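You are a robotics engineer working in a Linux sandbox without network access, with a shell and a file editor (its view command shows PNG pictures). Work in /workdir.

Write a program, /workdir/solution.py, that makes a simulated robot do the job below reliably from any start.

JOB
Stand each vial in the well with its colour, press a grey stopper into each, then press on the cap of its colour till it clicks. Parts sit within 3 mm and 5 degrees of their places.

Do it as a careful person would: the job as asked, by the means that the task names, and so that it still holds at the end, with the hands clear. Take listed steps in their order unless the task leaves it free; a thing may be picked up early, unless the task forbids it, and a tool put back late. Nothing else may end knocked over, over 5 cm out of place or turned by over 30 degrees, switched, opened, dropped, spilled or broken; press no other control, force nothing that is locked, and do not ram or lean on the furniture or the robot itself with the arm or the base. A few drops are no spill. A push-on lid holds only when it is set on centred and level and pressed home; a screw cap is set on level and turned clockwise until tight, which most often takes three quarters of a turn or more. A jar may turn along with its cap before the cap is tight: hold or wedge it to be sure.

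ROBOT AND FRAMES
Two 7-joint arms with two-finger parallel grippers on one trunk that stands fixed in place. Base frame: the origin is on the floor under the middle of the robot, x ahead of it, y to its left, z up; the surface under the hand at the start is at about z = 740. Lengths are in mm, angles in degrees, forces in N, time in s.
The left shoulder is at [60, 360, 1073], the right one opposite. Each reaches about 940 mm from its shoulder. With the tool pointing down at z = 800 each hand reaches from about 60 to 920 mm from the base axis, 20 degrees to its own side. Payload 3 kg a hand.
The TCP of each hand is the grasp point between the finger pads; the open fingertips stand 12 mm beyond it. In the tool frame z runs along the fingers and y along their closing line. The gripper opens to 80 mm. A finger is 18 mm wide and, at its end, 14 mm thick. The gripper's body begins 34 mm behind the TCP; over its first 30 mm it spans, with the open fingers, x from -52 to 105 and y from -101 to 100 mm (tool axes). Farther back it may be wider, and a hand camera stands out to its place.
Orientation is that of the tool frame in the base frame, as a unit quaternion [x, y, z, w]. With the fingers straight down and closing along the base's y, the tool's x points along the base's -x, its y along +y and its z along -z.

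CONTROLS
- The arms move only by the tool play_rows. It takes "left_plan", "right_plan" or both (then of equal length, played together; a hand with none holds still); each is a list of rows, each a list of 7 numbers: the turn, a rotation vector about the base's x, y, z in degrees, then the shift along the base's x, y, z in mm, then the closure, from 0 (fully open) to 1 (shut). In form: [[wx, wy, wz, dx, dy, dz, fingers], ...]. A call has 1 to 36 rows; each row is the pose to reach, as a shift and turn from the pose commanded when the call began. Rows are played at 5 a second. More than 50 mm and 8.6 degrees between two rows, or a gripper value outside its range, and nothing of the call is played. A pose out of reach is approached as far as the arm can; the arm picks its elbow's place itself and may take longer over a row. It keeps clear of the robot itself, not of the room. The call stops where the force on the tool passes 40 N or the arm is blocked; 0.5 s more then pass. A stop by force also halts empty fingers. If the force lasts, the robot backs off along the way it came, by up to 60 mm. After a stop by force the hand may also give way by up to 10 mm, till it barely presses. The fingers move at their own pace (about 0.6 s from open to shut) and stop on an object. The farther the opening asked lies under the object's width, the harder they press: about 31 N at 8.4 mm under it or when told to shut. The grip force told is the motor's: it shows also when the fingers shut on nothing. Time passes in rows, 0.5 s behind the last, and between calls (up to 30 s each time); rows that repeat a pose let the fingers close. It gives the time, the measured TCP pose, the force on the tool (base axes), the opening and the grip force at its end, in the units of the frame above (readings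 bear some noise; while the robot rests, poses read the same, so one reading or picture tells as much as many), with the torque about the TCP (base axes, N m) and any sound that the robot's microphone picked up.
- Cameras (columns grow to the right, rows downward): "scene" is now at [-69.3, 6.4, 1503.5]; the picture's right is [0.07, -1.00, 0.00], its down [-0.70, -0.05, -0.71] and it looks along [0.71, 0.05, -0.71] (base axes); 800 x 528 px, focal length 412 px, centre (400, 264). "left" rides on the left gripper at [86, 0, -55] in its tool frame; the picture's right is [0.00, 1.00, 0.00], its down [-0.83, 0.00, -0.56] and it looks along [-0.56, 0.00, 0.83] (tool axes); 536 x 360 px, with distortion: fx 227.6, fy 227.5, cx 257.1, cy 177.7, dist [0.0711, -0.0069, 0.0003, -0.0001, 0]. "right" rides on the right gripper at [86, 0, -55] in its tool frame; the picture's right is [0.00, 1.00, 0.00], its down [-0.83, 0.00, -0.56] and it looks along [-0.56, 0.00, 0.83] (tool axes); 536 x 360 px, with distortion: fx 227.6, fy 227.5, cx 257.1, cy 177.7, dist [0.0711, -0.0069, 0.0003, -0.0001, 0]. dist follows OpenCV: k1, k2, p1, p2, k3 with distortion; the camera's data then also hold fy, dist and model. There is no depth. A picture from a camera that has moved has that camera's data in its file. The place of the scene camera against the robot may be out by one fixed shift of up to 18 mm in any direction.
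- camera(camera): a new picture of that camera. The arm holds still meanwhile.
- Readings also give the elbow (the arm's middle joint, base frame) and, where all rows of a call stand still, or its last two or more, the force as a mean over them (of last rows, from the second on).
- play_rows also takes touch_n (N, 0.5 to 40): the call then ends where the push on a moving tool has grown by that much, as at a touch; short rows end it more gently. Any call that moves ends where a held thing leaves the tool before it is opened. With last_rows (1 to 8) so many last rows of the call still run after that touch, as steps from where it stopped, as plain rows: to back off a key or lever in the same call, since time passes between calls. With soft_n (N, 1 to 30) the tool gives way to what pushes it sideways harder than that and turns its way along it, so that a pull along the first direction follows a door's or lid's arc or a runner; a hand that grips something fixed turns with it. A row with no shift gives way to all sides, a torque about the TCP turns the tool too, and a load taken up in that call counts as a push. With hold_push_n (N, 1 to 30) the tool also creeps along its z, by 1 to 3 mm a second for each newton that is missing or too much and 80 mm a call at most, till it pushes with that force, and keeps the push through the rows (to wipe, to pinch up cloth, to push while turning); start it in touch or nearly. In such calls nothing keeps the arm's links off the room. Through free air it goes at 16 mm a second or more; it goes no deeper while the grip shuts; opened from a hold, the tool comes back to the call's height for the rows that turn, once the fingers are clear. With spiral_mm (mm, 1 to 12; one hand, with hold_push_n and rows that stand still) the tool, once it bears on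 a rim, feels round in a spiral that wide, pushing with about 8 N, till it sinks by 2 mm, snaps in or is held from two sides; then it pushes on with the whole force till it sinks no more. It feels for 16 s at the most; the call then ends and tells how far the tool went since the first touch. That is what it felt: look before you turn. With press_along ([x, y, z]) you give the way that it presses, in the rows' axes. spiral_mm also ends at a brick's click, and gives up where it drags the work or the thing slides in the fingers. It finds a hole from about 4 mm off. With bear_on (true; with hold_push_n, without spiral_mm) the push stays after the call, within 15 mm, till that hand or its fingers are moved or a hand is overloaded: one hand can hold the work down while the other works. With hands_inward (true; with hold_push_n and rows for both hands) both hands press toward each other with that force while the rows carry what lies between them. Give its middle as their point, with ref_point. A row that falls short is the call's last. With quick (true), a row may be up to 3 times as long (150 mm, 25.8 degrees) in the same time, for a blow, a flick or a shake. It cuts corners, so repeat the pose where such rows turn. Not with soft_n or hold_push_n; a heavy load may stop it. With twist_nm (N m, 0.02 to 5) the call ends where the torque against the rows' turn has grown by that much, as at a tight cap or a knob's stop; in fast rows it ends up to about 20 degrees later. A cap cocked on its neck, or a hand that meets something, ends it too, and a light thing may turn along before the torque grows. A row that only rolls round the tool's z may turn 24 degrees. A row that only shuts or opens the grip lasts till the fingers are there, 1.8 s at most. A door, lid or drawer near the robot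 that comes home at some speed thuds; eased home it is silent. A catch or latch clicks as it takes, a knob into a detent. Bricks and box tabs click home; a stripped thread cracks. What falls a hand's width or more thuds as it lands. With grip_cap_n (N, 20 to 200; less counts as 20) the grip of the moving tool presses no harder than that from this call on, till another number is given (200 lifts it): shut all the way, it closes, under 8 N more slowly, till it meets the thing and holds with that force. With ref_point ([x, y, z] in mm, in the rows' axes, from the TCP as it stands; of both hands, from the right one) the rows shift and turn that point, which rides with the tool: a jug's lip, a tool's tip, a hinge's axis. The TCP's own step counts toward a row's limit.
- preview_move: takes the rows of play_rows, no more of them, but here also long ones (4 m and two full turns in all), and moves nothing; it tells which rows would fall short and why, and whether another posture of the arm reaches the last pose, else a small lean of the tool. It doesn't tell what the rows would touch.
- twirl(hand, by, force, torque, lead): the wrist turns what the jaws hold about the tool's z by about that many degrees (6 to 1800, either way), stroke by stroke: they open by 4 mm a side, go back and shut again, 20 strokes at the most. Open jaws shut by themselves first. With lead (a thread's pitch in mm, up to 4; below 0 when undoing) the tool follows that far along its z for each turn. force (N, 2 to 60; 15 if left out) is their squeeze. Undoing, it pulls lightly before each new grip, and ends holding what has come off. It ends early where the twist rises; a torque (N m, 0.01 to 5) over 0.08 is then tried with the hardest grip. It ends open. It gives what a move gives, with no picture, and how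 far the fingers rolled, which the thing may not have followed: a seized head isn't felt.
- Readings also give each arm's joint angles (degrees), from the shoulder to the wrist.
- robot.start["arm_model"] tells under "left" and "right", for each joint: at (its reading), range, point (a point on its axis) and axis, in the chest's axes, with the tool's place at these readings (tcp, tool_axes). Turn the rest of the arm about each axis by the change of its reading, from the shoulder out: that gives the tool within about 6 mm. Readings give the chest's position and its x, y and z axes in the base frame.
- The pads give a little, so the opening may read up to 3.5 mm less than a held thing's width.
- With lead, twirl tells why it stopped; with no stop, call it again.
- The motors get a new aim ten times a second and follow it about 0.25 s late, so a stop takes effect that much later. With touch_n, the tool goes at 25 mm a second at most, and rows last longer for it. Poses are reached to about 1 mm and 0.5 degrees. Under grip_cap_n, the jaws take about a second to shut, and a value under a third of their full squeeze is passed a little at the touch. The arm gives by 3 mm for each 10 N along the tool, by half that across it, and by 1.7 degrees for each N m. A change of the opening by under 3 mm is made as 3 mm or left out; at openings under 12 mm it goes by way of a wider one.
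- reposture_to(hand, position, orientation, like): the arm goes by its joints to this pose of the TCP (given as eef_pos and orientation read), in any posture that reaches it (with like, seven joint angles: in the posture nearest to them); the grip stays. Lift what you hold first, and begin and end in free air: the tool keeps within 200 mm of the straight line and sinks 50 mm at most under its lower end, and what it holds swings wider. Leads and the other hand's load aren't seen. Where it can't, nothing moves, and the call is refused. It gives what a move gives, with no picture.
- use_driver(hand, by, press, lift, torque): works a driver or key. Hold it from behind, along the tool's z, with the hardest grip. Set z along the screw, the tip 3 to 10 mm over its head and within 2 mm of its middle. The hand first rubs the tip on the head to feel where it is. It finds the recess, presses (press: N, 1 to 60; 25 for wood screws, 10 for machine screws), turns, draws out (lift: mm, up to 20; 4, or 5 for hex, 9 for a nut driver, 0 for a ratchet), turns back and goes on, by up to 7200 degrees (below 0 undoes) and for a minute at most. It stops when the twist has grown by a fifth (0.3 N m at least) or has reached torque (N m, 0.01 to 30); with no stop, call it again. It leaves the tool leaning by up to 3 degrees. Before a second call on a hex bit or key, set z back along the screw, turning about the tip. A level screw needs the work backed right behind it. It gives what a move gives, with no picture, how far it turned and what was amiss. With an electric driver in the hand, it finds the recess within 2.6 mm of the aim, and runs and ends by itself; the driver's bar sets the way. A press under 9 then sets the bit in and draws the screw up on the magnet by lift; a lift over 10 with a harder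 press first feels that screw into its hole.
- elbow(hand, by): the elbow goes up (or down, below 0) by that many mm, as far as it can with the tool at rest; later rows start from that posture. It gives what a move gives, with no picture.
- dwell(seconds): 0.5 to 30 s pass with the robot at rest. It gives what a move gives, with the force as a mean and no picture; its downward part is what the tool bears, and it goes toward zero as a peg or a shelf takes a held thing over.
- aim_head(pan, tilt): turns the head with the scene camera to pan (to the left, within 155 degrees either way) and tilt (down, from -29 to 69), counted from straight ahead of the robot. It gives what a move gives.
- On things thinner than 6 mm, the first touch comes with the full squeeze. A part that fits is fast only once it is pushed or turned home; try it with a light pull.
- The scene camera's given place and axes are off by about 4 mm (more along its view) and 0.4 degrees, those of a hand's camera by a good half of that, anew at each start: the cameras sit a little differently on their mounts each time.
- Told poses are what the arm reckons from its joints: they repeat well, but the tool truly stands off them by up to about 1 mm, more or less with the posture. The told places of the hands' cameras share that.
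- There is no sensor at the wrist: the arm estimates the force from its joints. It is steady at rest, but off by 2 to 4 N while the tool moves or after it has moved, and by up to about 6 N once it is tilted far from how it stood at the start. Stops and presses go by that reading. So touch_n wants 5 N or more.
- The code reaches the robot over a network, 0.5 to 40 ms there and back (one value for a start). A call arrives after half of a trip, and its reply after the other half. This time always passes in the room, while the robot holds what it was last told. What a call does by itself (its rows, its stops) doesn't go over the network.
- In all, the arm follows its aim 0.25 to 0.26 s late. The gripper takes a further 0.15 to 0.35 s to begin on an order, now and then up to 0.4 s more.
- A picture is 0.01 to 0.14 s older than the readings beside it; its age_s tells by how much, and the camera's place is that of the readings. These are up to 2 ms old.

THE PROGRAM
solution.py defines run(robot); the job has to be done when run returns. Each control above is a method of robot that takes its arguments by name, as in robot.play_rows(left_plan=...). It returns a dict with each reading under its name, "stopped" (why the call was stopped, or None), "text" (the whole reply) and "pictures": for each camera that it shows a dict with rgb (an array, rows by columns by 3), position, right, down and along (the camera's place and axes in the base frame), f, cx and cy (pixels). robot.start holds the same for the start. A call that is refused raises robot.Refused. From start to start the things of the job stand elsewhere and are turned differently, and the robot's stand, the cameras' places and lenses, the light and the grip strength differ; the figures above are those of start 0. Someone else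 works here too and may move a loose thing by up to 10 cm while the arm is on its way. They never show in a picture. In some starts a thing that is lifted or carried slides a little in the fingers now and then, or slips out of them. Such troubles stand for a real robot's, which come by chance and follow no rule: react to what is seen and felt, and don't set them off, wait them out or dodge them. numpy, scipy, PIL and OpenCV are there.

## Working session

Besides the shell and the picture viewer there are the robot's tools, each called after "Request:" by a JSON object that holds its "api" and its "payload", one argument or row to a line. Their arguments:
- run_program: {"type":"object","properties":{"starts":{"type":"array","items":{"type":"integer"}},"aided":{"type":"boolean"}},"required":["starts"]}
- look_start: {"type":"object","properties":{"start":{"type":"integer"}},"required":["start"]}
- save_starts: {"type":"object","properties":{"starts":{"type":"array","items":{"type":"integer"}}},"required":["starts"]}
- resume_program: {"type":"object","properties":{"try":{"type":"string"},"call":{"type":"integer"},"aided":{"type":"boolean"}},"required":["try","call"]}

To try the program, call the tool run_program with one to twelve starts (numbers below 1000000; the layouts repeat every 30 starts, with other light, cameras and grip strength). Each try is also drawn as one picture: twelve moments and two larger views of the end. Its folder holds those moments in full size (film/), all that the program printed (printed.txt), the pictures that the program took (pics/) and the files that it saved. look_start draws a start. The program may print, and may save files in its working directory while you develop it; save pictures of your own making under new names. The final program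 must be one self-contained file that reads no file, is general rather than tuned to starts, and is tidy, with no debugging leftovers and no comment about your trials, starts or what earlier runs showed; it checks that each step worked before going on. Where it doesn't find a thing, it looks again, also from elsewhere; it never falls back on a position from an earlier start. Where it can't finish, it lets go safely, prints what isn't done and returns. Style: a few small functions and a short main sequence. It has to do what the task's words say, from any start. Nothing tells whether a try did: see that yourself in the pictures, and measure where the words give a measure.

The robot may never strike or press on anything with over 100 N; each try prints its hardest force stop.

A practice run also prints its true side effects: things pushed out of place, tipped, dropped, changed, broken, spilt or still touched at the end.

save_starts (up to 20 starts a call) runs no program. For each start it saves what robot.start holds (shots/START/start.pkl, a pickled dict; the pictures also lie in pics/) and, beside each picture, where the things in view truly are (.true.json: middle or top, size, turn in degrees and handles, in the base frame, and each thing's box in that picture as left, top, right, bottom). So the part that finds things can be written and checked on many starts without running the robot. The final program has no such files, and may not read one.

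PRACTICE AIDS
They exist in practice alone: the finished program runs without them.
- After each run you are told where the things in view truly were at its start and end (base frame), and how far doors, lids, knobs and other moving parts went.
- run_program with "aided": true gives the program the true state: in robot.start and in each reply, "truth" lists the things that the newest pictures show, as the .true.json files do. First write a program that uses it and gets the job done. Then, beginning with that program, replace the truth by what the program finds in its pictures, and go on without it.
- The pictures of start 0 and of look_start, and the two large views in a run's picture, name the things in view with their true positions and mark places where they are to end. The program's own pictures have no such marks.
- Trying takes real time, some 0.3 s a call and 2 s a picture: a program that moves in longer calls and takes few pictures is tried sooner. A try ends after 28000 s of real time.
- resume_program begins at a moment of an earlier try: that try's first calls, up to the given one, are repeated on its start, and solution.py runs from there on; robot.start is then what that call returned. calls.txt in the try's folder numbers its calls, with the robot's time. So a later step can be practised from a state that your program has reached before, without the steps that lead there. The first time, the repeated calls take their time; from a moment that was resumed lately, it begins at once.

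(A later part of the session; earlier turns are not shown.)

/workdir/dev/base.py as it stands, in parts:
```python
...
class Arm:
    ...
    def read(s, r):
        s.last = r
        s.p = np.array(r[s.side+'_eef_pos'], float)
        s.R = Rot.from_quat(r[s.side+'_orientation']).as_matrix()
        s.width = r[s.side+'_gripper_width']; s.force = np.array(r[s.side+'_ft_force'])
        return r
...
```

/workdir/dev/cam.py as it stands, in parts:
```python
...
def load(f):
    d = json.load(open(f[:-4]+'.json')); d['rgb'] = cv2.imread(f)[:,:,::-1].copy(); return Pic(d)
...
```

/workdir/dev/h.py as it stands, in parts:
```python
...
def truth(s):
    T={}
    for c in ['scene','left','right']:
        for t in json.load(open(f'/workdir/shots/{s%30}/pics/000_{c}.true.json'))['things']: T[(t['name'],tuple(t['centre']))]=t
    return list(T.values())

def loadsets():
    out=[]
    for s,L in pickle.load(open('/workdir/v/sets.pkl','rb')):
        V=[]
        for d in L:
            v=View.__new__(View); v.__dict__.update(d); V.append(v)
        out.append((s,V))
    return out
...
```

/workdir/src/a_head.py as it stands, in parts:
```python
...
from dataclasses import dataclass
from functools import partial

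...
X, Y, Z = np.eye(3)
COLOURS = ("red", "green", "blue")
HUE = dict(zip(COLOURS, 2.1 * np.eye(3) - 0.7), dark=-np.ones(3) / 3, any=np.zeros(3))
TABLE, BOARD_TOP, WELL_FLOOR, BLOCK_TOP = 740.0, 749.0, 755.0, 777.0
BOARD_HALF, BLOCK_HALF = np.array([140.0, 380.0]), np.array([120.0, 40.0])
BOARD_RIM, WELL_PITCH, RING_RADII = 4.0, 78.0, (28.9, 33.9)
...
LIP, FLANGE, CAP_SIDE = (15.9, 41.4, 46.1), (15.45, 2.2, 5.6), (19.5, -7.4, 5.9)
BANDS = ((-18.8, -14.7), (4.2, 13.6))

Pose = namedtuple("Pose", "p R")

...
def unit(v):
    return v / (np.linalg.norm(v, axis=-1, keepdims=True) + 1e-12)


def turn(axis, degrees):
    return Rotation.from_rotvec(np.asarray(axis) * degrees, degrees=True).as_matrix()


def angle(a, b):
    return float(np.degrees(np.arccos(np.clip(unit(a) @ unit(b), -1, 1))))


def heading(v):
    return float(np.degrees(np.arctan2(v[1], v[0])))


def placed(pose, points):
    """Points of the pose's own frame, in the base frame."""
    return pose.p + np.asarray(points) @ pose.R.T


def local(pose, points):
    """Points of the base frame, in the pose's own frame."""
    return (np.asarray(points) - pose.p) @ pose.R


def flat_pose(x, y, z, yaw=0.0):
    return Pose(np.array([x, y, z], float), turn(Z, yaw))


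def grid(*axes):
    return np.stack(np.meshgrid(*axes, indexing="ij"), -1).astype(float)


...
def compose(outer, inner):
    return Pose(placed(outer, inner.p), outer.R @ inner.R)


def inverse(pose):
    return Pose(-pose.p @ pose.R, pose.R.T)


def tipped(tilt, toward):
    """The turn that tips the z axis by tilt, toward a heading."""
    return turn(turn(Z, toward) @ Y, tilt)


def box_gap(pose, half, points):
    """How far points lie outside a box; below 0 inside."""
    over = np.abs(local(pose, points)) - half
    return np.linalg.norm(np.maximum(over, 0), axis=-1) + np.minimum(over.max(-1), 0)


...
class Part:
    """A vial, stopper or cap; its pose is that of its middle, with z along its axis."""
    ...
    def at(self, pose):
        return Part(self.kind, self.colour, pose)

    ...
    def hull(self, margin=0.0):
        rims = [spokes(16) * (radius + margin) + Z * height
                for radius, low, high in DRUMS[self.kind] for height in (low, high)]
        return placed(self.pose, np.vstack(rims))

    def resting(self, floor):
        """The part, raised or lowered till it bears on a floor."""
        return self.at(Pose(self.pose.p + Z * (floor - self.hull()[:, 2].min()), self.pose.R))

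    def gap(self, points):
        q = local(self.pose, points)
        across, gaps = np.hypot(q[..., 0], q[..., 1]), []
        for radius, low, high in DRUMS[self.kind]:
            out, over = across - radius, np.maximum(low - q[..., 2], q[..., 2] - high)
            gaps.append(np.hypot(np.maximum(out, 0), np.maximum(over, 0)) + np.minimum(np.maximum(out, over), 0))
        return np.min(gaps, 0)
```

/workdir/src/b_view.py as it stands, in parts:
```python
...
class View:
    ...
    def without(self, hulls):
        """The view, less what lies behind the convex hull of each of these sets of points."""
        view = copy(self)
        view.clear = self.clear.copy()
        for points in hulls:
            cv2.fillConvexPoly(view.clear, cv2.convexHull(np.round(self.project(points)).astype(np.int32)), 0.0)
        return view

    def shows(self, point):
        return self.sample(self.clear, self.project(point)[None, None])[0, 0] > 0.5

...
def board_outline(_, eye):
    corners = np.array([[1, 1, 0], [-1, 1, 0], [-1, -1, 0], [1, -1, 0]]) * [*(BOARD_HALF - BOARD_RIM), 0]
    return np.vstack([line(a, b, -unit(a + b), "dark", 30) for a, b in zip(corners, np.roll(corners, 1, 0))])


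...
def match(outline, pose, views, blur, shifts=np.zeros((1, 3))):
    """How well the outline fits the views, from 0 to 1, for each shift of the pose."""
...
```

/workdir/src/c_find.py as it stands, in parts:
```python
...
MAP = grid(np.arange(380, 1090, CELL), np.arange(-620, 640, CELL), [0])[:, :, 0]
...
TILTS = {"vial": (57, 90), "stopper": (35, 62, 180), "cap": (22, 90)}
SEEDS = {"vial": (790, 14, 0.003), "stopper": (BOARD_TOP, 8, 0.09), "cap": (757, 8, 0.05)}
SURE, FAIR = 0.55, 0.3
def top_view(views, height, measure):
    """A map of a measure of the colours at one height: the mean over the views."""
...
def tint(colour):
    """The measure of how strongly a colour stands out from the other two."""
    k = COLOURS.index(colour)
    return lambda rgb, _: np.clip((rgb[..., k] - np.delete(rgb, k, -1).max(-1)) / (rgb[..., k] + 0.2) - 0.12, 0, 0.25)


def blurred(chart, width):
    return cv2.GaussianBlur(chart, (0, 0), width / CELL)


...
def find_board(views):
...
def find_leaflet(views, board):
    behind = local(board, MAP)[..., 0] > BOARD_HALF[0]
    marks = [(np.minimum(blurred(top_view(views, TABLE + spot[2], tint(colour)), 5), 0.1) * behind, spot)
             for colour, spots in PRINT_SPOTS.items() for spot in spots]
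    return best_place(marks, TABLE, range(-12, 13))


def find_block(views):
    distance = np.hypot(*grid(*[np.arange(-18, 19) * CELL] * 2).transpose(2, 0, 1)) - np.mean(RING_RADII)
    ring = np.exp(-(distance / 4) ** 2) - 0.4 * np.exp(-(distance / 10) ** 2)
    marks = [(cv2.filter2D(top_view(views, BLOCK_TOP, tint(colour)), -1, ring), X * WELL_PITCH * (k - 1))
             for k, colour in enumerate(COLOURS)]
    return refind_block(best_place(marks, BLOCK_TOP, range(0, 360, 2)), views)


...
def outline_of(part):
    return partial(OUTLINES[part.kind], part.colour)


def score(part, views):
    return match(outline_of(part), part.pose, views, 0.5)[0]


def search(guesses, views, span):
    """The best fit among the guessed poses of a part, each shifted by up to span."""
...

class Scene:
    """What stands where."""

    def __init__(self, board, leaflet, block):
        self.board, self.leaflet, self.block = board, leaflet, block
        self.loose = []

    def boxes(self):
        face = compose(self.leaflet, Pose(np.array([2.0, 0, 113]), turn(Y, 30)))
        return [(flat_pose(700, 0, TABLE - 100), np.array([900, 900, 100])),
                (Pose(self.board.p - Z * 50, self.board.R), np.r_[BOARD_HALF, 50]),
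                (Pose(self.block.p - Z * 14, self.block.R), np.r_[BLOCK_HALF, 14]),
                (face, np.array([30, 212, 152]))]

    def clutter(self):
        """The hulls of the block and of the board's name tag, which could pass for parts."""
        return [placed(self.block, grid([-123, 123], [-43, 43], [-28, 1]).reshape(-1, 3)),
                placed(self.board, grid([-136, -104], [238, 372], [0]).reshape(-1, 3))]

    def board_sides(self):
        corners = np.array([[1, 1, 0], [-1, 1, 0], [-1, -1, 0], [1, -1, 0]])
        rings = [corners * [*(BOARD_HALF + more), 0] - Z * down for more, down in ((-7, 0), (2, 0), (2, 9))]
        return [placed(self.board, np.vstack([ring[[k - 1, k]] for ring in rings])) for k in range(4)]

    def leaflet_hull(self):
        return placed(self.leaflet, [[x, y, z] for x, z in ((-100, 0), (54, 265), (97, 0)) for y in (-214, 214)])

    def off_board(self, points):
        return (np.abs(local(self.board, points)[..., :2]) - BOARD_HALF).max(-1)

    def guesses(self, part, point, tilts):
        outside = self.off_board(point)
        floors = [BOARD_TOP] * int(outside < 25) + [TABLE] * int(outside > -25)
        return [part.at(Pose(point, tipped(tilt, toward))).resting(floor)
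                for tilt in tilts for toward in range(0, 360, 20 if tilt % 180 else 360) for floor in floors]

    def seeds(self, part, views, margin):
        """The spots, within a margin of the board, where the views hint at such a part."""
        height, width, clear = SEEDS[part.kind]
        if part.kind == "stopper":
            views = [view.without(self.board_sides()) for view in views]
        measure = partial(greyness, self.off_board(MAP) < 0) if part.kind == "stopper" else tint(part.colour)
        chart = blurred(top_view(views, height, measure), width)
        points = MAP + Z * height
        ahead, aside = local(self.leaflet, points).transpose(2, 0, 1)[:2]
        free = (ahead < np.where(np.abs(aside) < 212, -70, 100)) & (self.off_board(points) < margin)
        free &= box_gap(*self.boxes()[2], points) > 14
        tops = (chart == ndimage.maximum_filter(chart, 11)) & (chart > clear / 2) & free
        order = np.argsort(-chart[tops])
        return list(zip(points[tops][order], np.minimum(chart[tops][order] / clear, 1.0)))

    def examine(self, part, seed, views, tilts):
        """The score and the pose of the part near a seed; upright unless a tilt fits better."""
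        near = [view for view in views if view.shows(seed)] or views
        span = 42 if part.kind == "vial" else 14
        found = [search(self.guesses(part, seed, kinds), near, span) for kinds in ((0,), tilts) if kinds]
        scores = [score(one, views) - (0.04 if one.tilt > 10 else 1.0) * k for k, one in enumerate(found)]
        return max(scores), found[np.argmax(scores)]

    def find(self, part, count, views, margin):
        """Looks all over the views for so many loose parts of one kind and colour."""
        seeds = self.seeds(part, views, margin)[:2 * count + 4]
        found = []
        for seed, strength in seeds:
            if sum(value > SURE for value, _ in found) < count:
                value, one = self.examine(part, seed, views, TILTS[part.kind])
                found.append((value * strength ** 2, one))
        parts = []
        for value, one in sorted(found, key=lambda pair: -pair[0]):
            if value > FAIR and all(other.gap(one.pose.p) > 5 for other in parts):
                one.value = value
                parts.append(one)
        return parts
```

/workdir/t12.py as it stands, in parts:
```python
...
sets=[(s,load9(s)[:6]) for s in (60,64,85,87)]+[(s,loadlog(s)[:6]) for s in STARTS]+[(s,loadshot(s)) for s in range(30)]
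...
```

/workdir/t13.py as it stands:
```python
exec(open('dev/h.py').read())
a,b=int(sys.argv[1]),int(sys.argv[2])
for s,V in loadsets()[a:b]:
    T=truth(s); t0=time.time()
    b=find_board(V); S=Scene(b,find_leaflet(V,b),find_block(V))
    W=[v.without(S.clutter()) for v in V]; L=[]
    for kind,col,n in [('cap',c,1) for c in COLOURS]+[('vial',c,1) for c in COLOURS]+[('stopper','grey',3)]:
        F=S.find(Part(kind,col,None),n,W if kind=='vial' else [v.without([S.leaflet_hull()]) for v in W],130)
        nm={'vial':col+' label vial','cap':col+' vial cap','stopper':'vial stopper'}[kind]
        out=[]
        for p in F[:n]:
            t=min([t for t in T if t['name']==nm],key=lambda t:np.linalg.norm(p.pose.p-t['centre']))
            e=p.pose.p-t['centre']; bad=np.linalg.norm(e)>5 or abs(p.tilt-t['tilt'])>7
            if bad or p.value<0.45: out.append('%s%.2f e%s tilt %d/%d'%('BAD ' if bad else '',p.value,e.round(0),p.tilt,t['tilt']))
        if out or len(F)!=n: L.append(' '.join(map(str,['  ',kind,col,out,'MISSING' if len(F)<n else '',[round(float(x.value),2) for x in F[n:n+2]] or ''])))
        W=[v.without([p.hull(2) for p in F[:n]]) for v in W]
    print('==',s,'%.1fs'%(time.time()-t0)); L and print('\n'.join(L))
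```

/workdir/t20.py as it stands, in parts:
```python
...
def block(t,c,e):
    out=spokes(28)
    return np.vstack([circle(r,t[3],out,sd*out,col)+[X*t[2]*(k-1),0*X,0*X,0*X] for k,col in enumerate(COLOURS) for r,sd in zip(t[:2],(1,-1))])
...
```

```bash
cd /workdir
python - <<'E'
s=open('src/c_find.py').read()
a=s.index("class Scene:")
s=s[:a]+'''class Scene:
    """What stands where: the fixtures, the loose parts, and what each well holds."""

    def __init__(self, board, leaflet, block):
        self.board, self.leaflet, self.block = board, leaflet, block
        self.loose, self.fitted = [], set()

    def seat(self, kind, colour):
        """A part as it is to end, in or over the well of a colour."""
        x, y, _ = placed(self.block, X * WELL_PITCH * (COLOURS.index(colour) - 1))
        return Part(kind, "grey" if kind == "stopper" else colour, flat_pose(x, y, SEAT_HEIGHT[kind]))

    def parts(self):
        return self.loose + [self.seat(*step) for step in self.fitted]

    def changed(self, without=None, fitted=()):
        """The scene as it would be with a loose part gone and more parts fitted."""
        scene = copy(self)
        scene.loose, scene.fitted = [part for part in self.loose if part is not without], self.fitted | set(fitted)
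        return scene

    def boxes(self):
        """Table, board, block and leaflet, each as a pose and half its size."""
        return [(flat_pose(700, 0, TABLE - 100), np.array([900, 900, 100])),
                (Pose(self.board.p - Z * 50, self.board.R), np.r_[BOARD_HALF, 50]),
                (Pose(self.block.p - Z * 14, self.block.R), np.r_[BLOCK_HALF, 14]),
                (compose(self.leaflet, Pose(np.array([2.0, 0, 113]), turn(Y, 30))), np.array([30, 212, 152]))]

    def gaps(self, points):
        """For each thing, how near it comes to the points."""
        low, high = points.min(0) - 80, points.max(0) + 80
        near = [part for part in self.parts() if (low < part.pose.p).all() and (part.pose.p < high).all()]
        return np.array([box_gap(*box, points).min() for box in self.boxes()] + [part.gap(points).min() for part in near])

    def off_board(self, points):
        return (np.abs(local(self.board, points)[..., :2]) - BOARD_HALF).max(-1)

    def board_sides(self):
        rings = [CORNERS * [*(BOARD_HALF + more), 0] - Z * down for more, down in ((-7, 0), (2, 0), (2, 9))]
        return [placed(self.board, np.vstack([ring[[k - 1, k]] for ring in rings])) for k in range(4)]

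    def lookalikes(self, kind):
        """The hulls of what could pass for a loose part: block, name tag, fitted parts, leaflet."""
        hulls = [placed(self.block, grid([-123, 123], [-43, 43], [-28, 1]).reshape(-1, 3)),
                 placed(self.board, grid([-136, -104], [238, 372], [0]).reshape(-1, 3))]
        hulls += [self.seat(*step).hull(3) for step in self.fitted]
        leaflet = [[x, y, z] for x, z in ((-100, 0), (54, 265), (97, 0)) for y in (-214, 214)]
        return hulls if kind == "vial" else hulls + [placed(self.leaflet, leaflet)]

    def unblocked(self, view, part):
        """The view, less the other parts that stand before this one."""
        def distance(one):
            return np.linalg.norm((one.pose.p - view.camera.p)[:2])
        return view.without([other.hull(1) for other in self.parts()
                             if distance(other) < distance(part) and other.gap(part.pose.p) > 10])

    def guesses(self, part, point, tilts):
        outside = self.off_board(point)
        floors = [BOARD_TOP] * int(outside < 25) + [TABLE] * int(outside > -25)
        return [part.at(Pose(point, tipped(tilt, toward))).resting(floor)
                for tilt in tilts for toward in range(0, 360, 20 if tilt % 180 else 360) for floor in floors]

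    def seeds(self, part, views, margin):
        """The spots within a margin of the board that hint at such a part, each with its strength."""
        height, width, clear = SEEDS[part.kind]
        if part.kind == "stopper":
            views = [view.without(self.board_sides()) for view in views]
        measure = partial(greyness, self.off_board(MAP) < 0) if part.kind == "stopper" else tint(part.colour)
        chart = blurred(top_view(views, height, measure), width) / clear
        points = MAP + Z * height
        ahead, aside = local(self.leaflet, points).transpose(2, 0, 1)[:2]
        free = (ahead < np.where(np.abs(aside) < 212, -70, 100)) & (self.off_board(points) < margin)
        free &= box_gap(*self.boxes()[2], points) > 14
        tops = (chart == ndimage.maximum_filter(chart, 11)) & (chart > 0.5) & free
        order = np.argsort(-chart[tops])
        return list(zip(points[tops][order], np.minimum(chart[tops][order], 1.0)))

    def examine(self, part, seed, views, tilts):
        """The score and the pose of the part near a seed; upright unless a tilt fits better."""
        near = [view for view in views if view.shows(seed)] or views
        span = 42 if part.kind == "vial" else 14
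        upright = search(self.guesses(part, seed, (0,)), near, span)
        tilted = search(self.guesses(part, seed, tilts), near, span) if tilts else upright
        better = tilted.tilt > 10 and score(tilted, views) > score(upright, views) + 0.04
        return (score(tilted, views), tilted) if better else (score(upright, views), upright)

    def find(self, part, count, views, margin):
        """Looks all over the views for so many loose parts of one kind and colour."""
        views = [view.without(self.lookalikes(part.kind) + [other.hull(2) for other in self.loose]) for view in views]
        found, parts = [], []
        for seed, strength in self.seeds(part, views, margin)[:2 * count + 4]:
            if sum(value > SURE for value, _ in found) < count:
                value, one = self.examine(part, seed, views, TILTS[part.kind])
                found.append((value * strength ** 2, one))
        for value, one in sorted(found, key=lambda pair: -pair[0]):
            if value > FAIR and all(other.gap(one.pose.p) > 5 for other in parts):
                parts.append(one)
                note("found", one, value)
        return parts[:count]
'''
open('src/c_find.py','w').write(s)
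s=open('src/b_view.py').read()
s=s.replace("np.array([[1, 1, 0], [-1, 1, 0], [-1, -1, 0], [1, -1, 0]]) * [*(BOARD_HALF","CORNERS * [*(BOARD_HALF")
open('src/b_view.py','w').write(s)
s=open('src/a_head.py').read()
s=s.replace('''BANDS = ((-18.8, -14.7), (4.2, 13.6))
''','''BANDS = ((-18.8, -14.7), (4.2, 13.6))
SEAT_HEIGHT = {"vial": 802.0, "stopper": 848.5, "cap": 850.5}
''').replace('''COLOURS = (''','''CORNERS = np.array([[1, 1, 0], [-1, 1, 0], [-1, -1, 0], [1, -1, 0]])
COLOURS = (''')
s=s.replace('''    return turn(turn(Z, toward) @ Y, tilt)''','''    return turn(Z, toward) @ turn(Y, tilt)''').replace('"""The turn that tips the z axis by tilt, toward a heading."""','"""Axes with z tipped by tilt toward a heading, and y level."""')
open('src/a_head.py','w').write(s)
E
cat > src/d_plan.py <<'E'
# ---------------------------------------------------------------- reach and clearance

SIDES = {"left": 1, "right": -1}
DOWN = np.diag([-1.0, 1.0, -1.0])
TIP = np.array([9.0, 0.0, 12.2])
HAND_BOXES = (((-21, 21), (-101, 101), (-100, -34)), ((-52, -28), (-16, 16), (-82, -42)),
              ((75, 110), (-14, 14), (-84, -47)), ((21, 82), (-14, 14), (-95, -68)),
              ((-42, 42), (-42, 42), (-250, -100)), ((-75, -20), (-75, -20), (-150, -115)))
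FINGER_BOXES = (((-9, 9), (0, 14), (-5, 12.2)), ((-10, 10), (6, 20), (-20, -5)), ((-10, 10), (10, 26), (-34, -20)))


def skin(box, spacing):
    points = grid(*(np.linspace(a, b, int((b - a) / spacing) + 2) for a, b in box)).reshape(-1, 3)
    return points[np.isclose(points[:, :, None], box).any((1, 2))]


BODY = np.vstack([skin(box, 16) for box in HAND_BOXES])
FINGER = np.vstack([skin(box, 8) for box in FINGER_BOXES])


def fingers(opening):
    finger = FINGER + Y * opening / 2
    return np.vstack([finger, finger * [1, -1, 1]])


def strain(side, tool, slack=0.0):
    """How hard a pose is for the arm, from 0 up; infinite beyond its reach or its wrist's range."""
    shoulder, z = np.array([60.0, 360.0 * SIDES[side], 1073.0]), tool.R[:, 2]
    forearm = unit((tool.p - shoulder) * [1, 1, 0]) - 0.5 * Z
    for _ in range(5):
        out = unit(forearm - z * (forearm @ z))
        span = tool.p - 207 * z - 88 * out - shoulder
        length, level = np.linalg.norm(span), unit(span * [1, 1, 0])
        fold = np.arccos(np.clip((393 ** 2 + length ** 2 - 327 ** 2) / (2 * 393 * length), -1, 1))
        pitch = np.arcsin(span[2] / length) - fold - np.radians(12)
        forearm = level * np.cos(pitch) + Z * np.sin(pitch)
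    roll = SIDES[side] * np.degrees(np.arctan2(np.cross(out, tool.R[:, 0]) @ z, -out @ tool.R[:, 0]))
    roll, bend = abs((roll + 225) % 360 - 180), angle(forearm, z)
    if not 300 < length < 706 + slack / 2 or roll > 135 + slack or not 25 - slack / 2 < bend < 140 + slack:
        return np.inf
    return (max(length - 650, 0) / 40) ** 2 + (max(roll - 90, 0) / 45) ** 2 + (max(45 - bend, 0) / 20) ** 2


def crowding(scene, tool, opening):
    """How near the hand comes to things, from 0 up; infinite where it would touch."""
    gaps = np.r_[scene.gaps(placed(tool, fingers(opening))) + 3, scene.gaps(placed(tool, BODY))]
    return np.inf if gaps.min() < 4.5 else ((np.maximum(18 - gaps, 0) / 9) ** 2).sum()


def swing_of(R):
    """Splits the tool's turn into a lean (a rotation vector) and a yaw."""
    axis = np.cross(R[:, 2], Z)
    lean = unit(axis) * angle(R[:, 2], -Z)
    return lean, heading((turn(lean, -1) @ R @ DOWN)[:, 0])


def between(a, b, step, turns=0):
    """Poses from a to b, so spaced that each may be one row; with turns, the long way round."""
    (lean_a, yaw_a), (lean_b, yaw_b) = swing_of(a.R), swing_of(b.R)
    yaw = (yaw_b - yaw_a + 180) % 360 - 180
    yaw -= 360 * turns * np.sign(yaw)
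    count = int(max(np.linalg.norm(b.p - a.p) / step, (abs(yaw) + np.linalg.norm(lean_b - lean_a)) / 8.2)) + 1
    return [Pose(a.p + (b.p - a.p) * t, turn(lean_a + (lean_b - lean_a) * t, 1) @ turn(Z, yaw_a + yaw * t) @ DOWN)
            for t in np.arange(1, count + 1) / count]


def moved(pose, shift):
    return Pose(pose.p + shift, pose.R)


def route(scene, side, start, goal, opening, held=None):
    """The poses of a clear way over the things from start to goal, or None."""
    points = np.vstack([BODY, fingers(opening)] + ([held.hull()] if held else []))
    top, step = max(start.p[2], goal.p[2]), 30 if held else 42
    ends = min(scene.gaps(placed(pose, points)).min() for pose in (start, goal))
    for back, lift, turns in sorted(product((0, 70, 160), (0, 25, 50, 80, 120), (0, 1)), key=lambda o: o[0] + o[1] + 99 * o[2]):
        over = [moved(pose, Z * (top + lift - pose.p[2])) for pose in (start, goal)]
        stops = [start, over[0], moved(over[0], -X * back), moved(over[1], -X * back), over[1], goal]
        legs = [between(a, b, step, turns * (k == 2)) for k, (a, b) in enumerate(zip(stops, stops[1:]))]
        poses = [pose for leg in legs for pose in leg]
        if all(strain(side, pose, 20) < np.inf for pose in poses) and all(
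                scene.gaps(placed(pose, points)).min() > min(18, ends - 2) for leg in legs[1:4] for pose in leg):
            return poses
    return None


# ---------------------------------------------------------------- grasps

# How far along a part's axis the pads reach, and the part's width there.
GRIPS = {"vial": ((32.0, 32.0), (-4.0, 52.0), (-22.0, 52.0)), "stopper": ((-1.0, 31.0),), "cap": ((-4.0, 40.0),)}
RIGHTS_ITSELF = {"vial": (0,), "stopper": (0, 15, 30), "cap": (0, 15, 30)}
PLAY = 13.0
Hold = namedtuple("Hold", "side pose width")
Plan = namedtuple("Plan", "cost hold grasp goal")


def pitched(pitch, point, height):
    """A part's pose in the tool's frame, with its axis through a point at a height of the part."""
    R = turn(Y, pitch) @ DOWN
    return Pose(point - R[:, 2] * height, R)


def holds(part, pitches):
    for (level, width), pitch, side in product(GRIPS[part.kind], pitches, SIDES):
        depth = 8.7 * abs(np.cos(np.radians(pitch))) + 9 * abs(np.sin(np.radians(pitch)))
        pose = pitched(pitch, 3.5 * Z, level + depth)
        if part.at(pose).gap(BODY).min() > 4:
            yield Hold(side, pose, width)


def tool_poses(part, inside):
    """The tool's poses, closing level, that have the part at this pose in the tool's frame."""
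    axis = part.pose.R[:, 2]
    turns = ([tipped(part.tilt, heading(axis)) @ turn(Z, spin) for spin in (0, 180)] if 5 < part.tilt < 175
             else [tipped(180 * (axis[2] < 0), yaw) for yaw in range(0, 360, 15)])
    tools = [compose(Pose(part.pose.p, R), inverse(inside)) for R in turns]
    return [tool for tool in tools if tool.R[2, 2] < -0.4]


def best_tool(scene, hold, tools, near):
    """The cost of the easiest of these tool poses and that pose; turning from near costs a little."""
    def effort(tool):
        return (strain(hold.side, tool) + (angle(tool.R[:, 2], -Z) / 18) ** 2
                + angle(tool.R[:, 0], near.R[:, 0]) / 150)
    best = np.inf, None
    for cost, tool in sorted(((effort(tool), tool) for tool in tools), key=lambda pair: pair[0]):
        if cost < best[0]:
            best = min(best, (cost + crowding(scene, tool, hold.width + PLAY), tool), key=lambda pair: pair[0])
    return best


def grasps(scene, part, hands, pitches):
    """Each hold that a hand can take of a loose part, with its cost and the tool's pose."""
    rest = scene.changed(without=part)
    for hold in holds(part, pitches):
        cost, tool = best_tool(rest, hold, tool_poses(part, hold.pose), hands[hold.side])
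        if tool:
            yield cost + 2 * (hold.width > 50), hold, tool


def plan_fitting(scene, part, seat, hands):
    """The easiest way to take an upright part straight to its seat, or None."""
    plans, rest = [], scene.changed(without=part)
    for cost, hold, grasp in grasps(scene, part, hands, range(-30, 31, 10)) if part.tilt < 5 else ():
        more, tool = best_tool(rest, hold, tool_poses(seat, hold.pose), grasp)
        if tool and hold.width < 50:
            plans.append(Plan(cost + more, hold, grasp, seat))
    return min(plans, key=lambda plan: plan.cost, default=None)


def free_spots(scene, part):
    """Spots on the board with room all round, the roomiest and nearest first."""
    spots = placed(scene.board, grid([-85, -35, 15], np.arange(-300, 301, 40), [0]).reshape(-1, 3))
    tag = placed(scene.board, [-120, 305, 0])

    def cost(spot):
        room = min(scene.gaps((spot + Z * 20)[None])[2:].min(), np.linalg.norm(spot - tag) - 60)
        far = min(np.hypot(spot[0] - 60, spot[1] - 360 * sign) for sign in (1, -1))
        return np.inf if room < 45 else (max(110 - room, 0) / 20) ** 2 + np.linalg.norm(spot - part.pose.p) / 80 + max(far - 650, 0) / 30
    return [spot for value, spot in sorted(((cost(spot), spot) for spot in spots), key=lambda pair: pair[0]) if value < np.inf]


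def set_downs(part, spot, tilts):
    """The poses in which a part may be let go on a spot, for each of these tilts."""
    return [part.at(Pose(spot, tipped(tilt, toward))).resting(BOARD_TOP)
            for tilt in tilts for toward in range(0, 360, 30 if tilt else 360)]


def best_set_down(scene, hold, goals, near):
    best = np.inf, None, None
    for goal in goals:
        cost, tool = best_tool(scene, hold, tool_poses(goal, hold.pose), near)
        best = min(best, (cost + (goal.tilt % 90 / 15) ** 2, tool, goal), key=lambda three: three[0])
    return best


def plan_staging(scene, part, hands, usable):
    """The easiest way to stand a part on a usable free spot; failing that, to lay it there."""
    rest = scene.changed(without=part)
    options = sorted(grasps(scene, part, hands, range(-150, 151, 10)), key=lambda three: three[0])
    for tilts in (RIGHTS_ITSELF[part.kind], (90,)):
        for spot in islice(filter(usable, free_spots(rest, part)), 3):
            best, goals = Plan(np.inf, None, None, None), set_downs(part, spot, tilts)
            for cost, hold, grasp in options:
                if cost < best.cost:
                    more, _, goal = best_set_down(rest, hold, goals, grasp)
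                    best = min(best, Plan(cost + more, hold, grasp, goal), key=lambda plan: plan.cost)
            if best.hold:
                return best
    return None
E
sed -i 's/^from functools import partial/from functools import partial\nfrom itertools import islice, product/' src/a_head.py
cat >> dev/h.py <<'E'
def note(*a): pass
E
cat > t21.py <<'E'
exec(open('dev/h.py').read())
# scenes from the start pictures (vision), positions from truth where vision is off
out={}
for s,V in loadsets():
    if s%30 in out: continue
    T=truth(s); b=find_board(V); S=Scene(b,find_leaflet(V,b),find_block(V))
    for t in T:
        n=t['name']; kind='vial' if 'label' in n else 'cap' if n.endswith('cap') else 'stopper' if 'stopper' in n else None
        if not kind: continue
        P=Part(kind,'grey' if kind=='stopper' else n.split()[0],None); c=np.array(t['centre'])
        if t['tilt']:
            g=[P.at(Pose(c,tipped(t['tilt'],a))) for a in range(0,360,10)]
            p=max(g,key=lambda q:match(outline_of(q),q.pose,V,1,grid([-2,0,2],[-2,0,2],[0]).reshape(-1,3)).max())
            print(s%30,p,c,t['tilt'],round(heading(p.pose.R[:,2])),end=' | ')
        else: p=P.at(flat_pose(*c)).resting(749 if t['foot_top_z'][0]>745 else 740)
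        S.loose.append(p)
    out[s%30]=(tuple(S.board),tuple(S.leaflet),tuple(S.block),[(p.kind,p.colour,tuple(p.pose)) for p in S.loose])
pickle.dump(out,open('v/scenes.pkl','wb'))
E
python t21.py
```

```text
0 red cap [ 606. -306.  754.] 21 -90 | 4 green vial [883. 291. 764.] 92 10 | 25 grey stopper [ 582. -394.  752.] 62 -90 | 25 red cap [ 760. -301.  754.] 22 -10 | 25 blue cap [ 679. -394.  756.] 27 -90 | 27 grey stopper [ 570. -347.  752.] 64 -90 | 27 green cap [ 776. -120.  753.] 19 0 | 1 green cap [824. 100. 754.] 20 0 | 3 red vial [868. 148. 785.] 59 0 | 3 red cap [ 820. -347.  755.] 25 10 | 12 grey stopper [ 772. -362.  751.] 39 -90 | 14 grey stopper [ 806. -369.  752.] 62 -90 | 19 red vial [870. 195. 785.] 58 0 | 19 blue vial [893. 348. 764.] 92 0 | 19 grey stopper [ 723. -365.  750.] 33 -90 | 19 grey stopper [ 823. -220.  751.] 39 0 | 21 red vial [871. 173. 788.] 53 0 | 21 grey stopper [ 648. -313.  751.] 42 -100 | 2 grey stopper [ 675. -289.  751.] 42 -90 | 6 green vial [771. 461. 764.] 92 90 | 8 red vial [811. 230. 787.] 54 0 | 9 green cap [ 817. -120.  755.] 26 0 | 10 red cap [ 774. -342.  754.] 22 0 | 10 green cap [777. -67. 756.] 27 0 | 11 red cap [ 738. -213.  755.] 26 -10 | 13 red vial [820.  47. 784.] 61 -10 | 16 grey stopper [ 869. -332.  752.] 62 -10 | 17 red vial [816. 102. 788.] 51 0 | 18 red cap [ 582. -359.  755.] 26 20 | 20 green vial [684. 394. 765.] 91 80 | 22 green cap [ 776. -102.  755.] 26 0 | 23 grey stopper [ 780. -247.  751.] 42 -100 | 24 red cap [ 699. -315.  754.] 20 -90 | 28 grey stopper [ 822. -297.  751.] 54 -10 | 29 blue vial [720. 420. 764.] 92 80 | 
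```

```bash
cd /workdir; cat > t22.py <<'E'
exec(open('dev/h.py').read())
SC=pickle.load(open('v/scenes.pkl','rb'))
def lean(t): return '%d@%d'%(angle(t.R[:,2],-Z),swing_of(t.R)[1])
def pit(h): return round(np.degrees(np.arctan2(-h.pose.R[0,2],-h.pose.R[2,2])))
for s in map(int,sys.argv[1:]):
    b,l,k,parts=SC[s]; S=Scene(Pose(*b),Pose(*l),Pose(*k)); S.loose=[Part(a,c,Pose(*p)) for a,c,p in parts]
    hands={sd:Pose(np.array([500.,300*g,1000]),DOWN) for sd,g in SIDES.items()}
    t0=time.time(); L=[]; worst=0
    full=[('vial',c) for c in COLOURS]
    def stage(part,seat,fut):
        for _ in range(3):
            usable=lambda spot: plan_fitting(S.changed(part,fut),part.at(flat_pose(*spot)).resting(749),seat,hands)
            t1=time.time(); p=plan_staging(S,part,hands,usable)
            if not p: L.append(f'NOSTAGE {part}'); return
            put=best_tool(S.changed(part),p.hold,tool_poses(p.goal,p.hold.pose),p.grasp)[1]
            L.append(f'[{part} t{part.tilt:.0f} {p.hold.side[0]} w{p.hold.width:.0f} p{pit(p.hold)} {lean(p.grasp)}>{lean(put)} t{p.goal.tilt:.0f} c{p.cost:.0f} {time.time()-t1:.0f}s]')
            part.pose=p.goal.pose if p.goal.tilt>60 else part.at(flat_pose(*p.goal.pose.p)).resting(749).pose
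            if part.tilt<5: return
    for part in list(S.loose):
        if part.kind!='vial' and part.tilt<5:
            seat=S.seat(part.kind,part.colour if part.kind=='cap' else 'green')
            if not plan_fitting(S.changed(None,full),part,seat,hands) and plan_fitting(S,part,seat,hands): L.append('pre'); stage(part,seat,full)
    for kind in ('vial','stopper','cap'):
        for c in COLOURS:
            seat=S.seat(kind,c); cands=[p for p in S.loose if p.kind==kind and p.colour==seat.colour]
            plans=[(plan_fitting(S,p,seat,hands),p) for p in cands]; ok=[x for x in plans if x[0]]
            if not ok:
                stage(cands[0],seat,[]); ok=[(plan_fitting(S,cands[0],seat,hands),cands[0])]
            p,part=min(ok,key=lambda x:x[0].cost if x[0] else 0)
            if not p: L.append(f'NOFIT {part}')
            else:
                worst=max(worst,p.cost)
                if pit(p.hold) or p.cost>12: L.append(f'{kind[0]}{c[0]} {p.hold.side[0]} p{pit(p.hold)} c{p.cost:.0f}')
            S=S.changed(part,[(kind,c)])
    print(s,'%.0fs'%(time.time()-t0),' '.join(L),flush=True)
E
python t22.py $(seq 0 14) > v/o1 & python t22.py $(seq 15 29) > v/o2; wait; cat v/o1 v/o2
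```

```text
0 6s sb r p-10 c3 [red cap t21 r w40 p-30 9@89>14@59 t15 c6 1s] cg l p-10 c6
1 5s vr r p10 c2 vg r p10 c1 vb l p10 c2 sb r p-10 c4 [green cap t20 l w40 p30 10@0>14@-120 t15 c6 1s]
2 5s pre [green cap t0 r w40 p20 20@45>5@150 t15 c8 1s] vr l p10 c2 sr l p20 c6 sg r p10 c5 [grey stopper t42 r w31 p-30 12@89>15@89 t15 c6 1s] cr r p20 c7
3 5s [red vial t59 l w52 p80 21@0>10@150 t90 c43 1s] [red vial t90 r w32 p40 50@150>40@105 t0 c14 0s] sg r p-10 c3 sb r p-10 c3 [red cap t25 r w40 p30 5@10>15@119 t15 c5 0s] cg r p-10 c5
4 5s vr l p10 c1 NOSTAGE green vial NOFIT green vial sb r p-10 c3 cg r p-10 c5 cb r p-10 c3
5 5s vg l p-10 c1 cr r p-10 c3 cb r p10 c5
6 5s vr l p10 c3 [green vial t92 l w32 p50 42@89>50@-120 t0 c17 0s] vg r p20 c4 [blue vial t0 l w32 p0 0@0>0@0 t0 c0 0s] vb r p30 c8 sr r p10 c5 sg r p-10 c4 cr r p10 c5 cg r p10 c4
7 4s sr r p10 c5 cr r p10 c4 cg l p-10 c7
8 6s [red vial t54 l w32 p70 16@0>20@-30 t90 c40 1s] [red vial t90 l w32 p60 30@-30>60@-75 t0 c16 0s] sg r p-10 c3 sb r p-10 c4 cb r p10 c4
9 5s [green cap t26 r w40 p30 4@0>15@119 t15 c6 1s]
10 6s sr r p-10 c5 sg r p-10 c3 sb r p-10 c3 [red cap t22 r w40 p20 2@0>5@119 t15 c4 0s] cr r p-10 c5 NOSTAGE green cap NOFIT green cap
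11 5s sb r p-10 c3 [red cap t26 r w40 p20 6@-10>5@150 t15 c5 1s] cb r p-10 c3
12 4s vr l p10 c1 sr r p10 c4 [grey stopper t39 r w31 p-30 9@89>14@59 t15 c5 1s] sb r p-10 c3 cr r p10 c4 cg r p20 c7
13 6s [red vial t61 l w52 p80 19@-10>10@-30 t90 c41 1s] [red vial t90 r w32 p50 40@-30>50@135 t0 c14 0s] sg r p-10 c3 sb r p-10 c3 cb r p-10 c3
14 4s pre [green cap t0 r w40 p10 10@29>5@29 t15 c6 1s] vr l p20 c5 vb l p10 c1 sr r p10 c4 [grey stopper t62 r w31 p-40 22@89>24@89 t15 c8 1s] cr r p10 c5
15 4s sr r p-10 c3 sg r p-10 c3 sb r p-10 c3
16 4s vr r p20 c4 vg l p10 c2 vb l p10 c1 [grey stopper t62 r w31 p-80 18@170>49@-120 t30 c21 0s] cg r p10 c4 cb r p10 c4
17 6s [red vial t51 l w32 p70 19@0>20@0 t90 c41 1s] [red vial t90 l w32 p60 30@0>60@-75 t0 c16 0s] sg r p-10 c3 cr r p-10 c3
18 5s [red cap t26 r w40 p20 6@19>5@119 t15 c6 0s] cr r p-10 c3 cb r p10 c4
19 6s [red vial t58 l w52 p80 22@0>10@29 t90 c41 1s] [red vial t90 l w32 p60 30@29>60@-45 t0 c16 0s] NOSTAGE blue vial NOFIT blue vial [grey stopper t33 r w31 p-30 3@89>14@59 t15 c4 1s] [grey stopper t39 r w31 p40 1@0>24@119 t15 c6 1s] sb r p-10 c3 cr r p-10 c4 cg r p10 c3
20 4s [green vial t91 l w32 p50 41@80>50@-120 t0 c15 0s] vb l p10 c2 sb r p-10 c4 cr r p-10 c3 cb r p-10 c3
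21 6s [red vial t53 l w32 p80 27@0>10@0 t90 c42 1s] [red vial t90 l w52 p-60 30@180>60@-135 t0 c19 0s] vb l p10 c3 [grey stopper t42 r w31 p-30 12@80>14@120 t15 c6 1s] sb l p-10 c6 cb l p10 c5
22 5s sg r p-10 c3 sb r p-10 c3 [green cap t26 r w40 p30 4@0>15@119 t15 c5 1s]
23 4s vr l p10 c1 vg l p10 c2 vb l p20 c5 sg r p20 c7 [grey stopper t42 r w31 p-30 12@80>14@149 t15 c6 1s] sb l p20 c7 cg l p10 c3 cb r p30 c11
24 5s sb r p-10 c3 [red cap t20 r w40 p-20 0@89>5@89 t15 c4 1s] cr r p10 c5 cg l p-10 c6
25 5s vb l p-10 c1 sg r p-10 c3 [grey stopper t62 r w31 p-40 22@89>24@59 t15 c9 1s] sb r p-10 c4 [red cap t22 r w40 p20 2@-9>5@119 t15 c5 1s] cr r p-10 c3 [blue cap t27 r w40 p-20 7@89>5@59 t15 c4 1s] cb r p-10 c4
26 4s vb l p30 c9 cb r p-10 c3
27 5s sg r p-10 c4 [grey stopper t64 r w31 p-40 24@89>24@59 t15 c9 1s] sb r p-10 c3 cr r p20 c6 [green cap t19 r w40 p20 1@0>5@150 t15 c5 1s]
28 4s vr r p20 c4 vg l p10 c3 sr r p-10 c4 sg r p-10 c3 [grey stopper t54 r w31 p60 6@-10>29@89 t30 c12 0s]
29 6s pre [green cap t0 r w40 p10 10@29>5@29 t15 c6 1s] [blue vial t92 l w32 p50 42@80>50@-75 t0 c15 0s] sg r p-10 c3
```

```bash
cd /workdir; cat > t23.py <<'E'
exec(open('dev/h.py').read())
SC=pickle.load(open('v/scenes.pkl','rb'))
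b,l,k,parts=SC[15]; S=Scene(Pose(*b),Pose(*l),Pose(*k)); S.loose=[Part(a,c,Pose(*p)) for a,c,p in parts if a!='vial']
S.fitted={('vial',c) for c in COLOURS}
hands={sd:Pose(np.array([500.,300*g,1000]),DOWN) for sd,g in SIDES.items()}
p=[q for q in S.loose if q.kind=='stopper'][0]; seat=S.seat('stopper','green'); rest=S.changed(p)
for c,h,t in grasps(S,p,hands,(-10,0,10)):
    m,u=best_tool(rest,h,tool_poses(seat,h.pose),t)
    print(h.side,round(c,2),t.p,strain(h.side,t),rest.gaps(placed(t,fingers(44))),round(m,2),u.p,strain(h.side,u),rest.gaps(placed(u,fingers(44))))
E
python t23.py
```

```text
right 1.51 [ 634.61 -237.    768.08] 0.02151229566625189 [ 14.5    5.5   51.13 186.98  30.13  44.26  59.18  21.96] 1.3 [636.71 -22.31 861.08] 0.0 [107.5   98.5   70.5  210.87  28.07   6.05  28.02]
right 1.95 [ 634.  -237.   766.7] 0.8320211026172425 [ 14.5    5.5   53.09 189.17  30.28  42.32  23.1 ] 0.96 [636.1  -22.31 859.7 ] 0.00019102846918073974 [107.5   98.5   70.5  209.45  27.97   6.2   27.97]
right 2.89 [ 634.59 -237.16  768.08] 0.32825353640910443 [ 14.5    5.5   52.11 177.68  30.02  40.26  66.13  12.81] 1.32 [636.69 -22.46 861.08] 0.019079166596704496 [107.5   98.5   70.5  205.11  34.56   6.05  34.35]
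```

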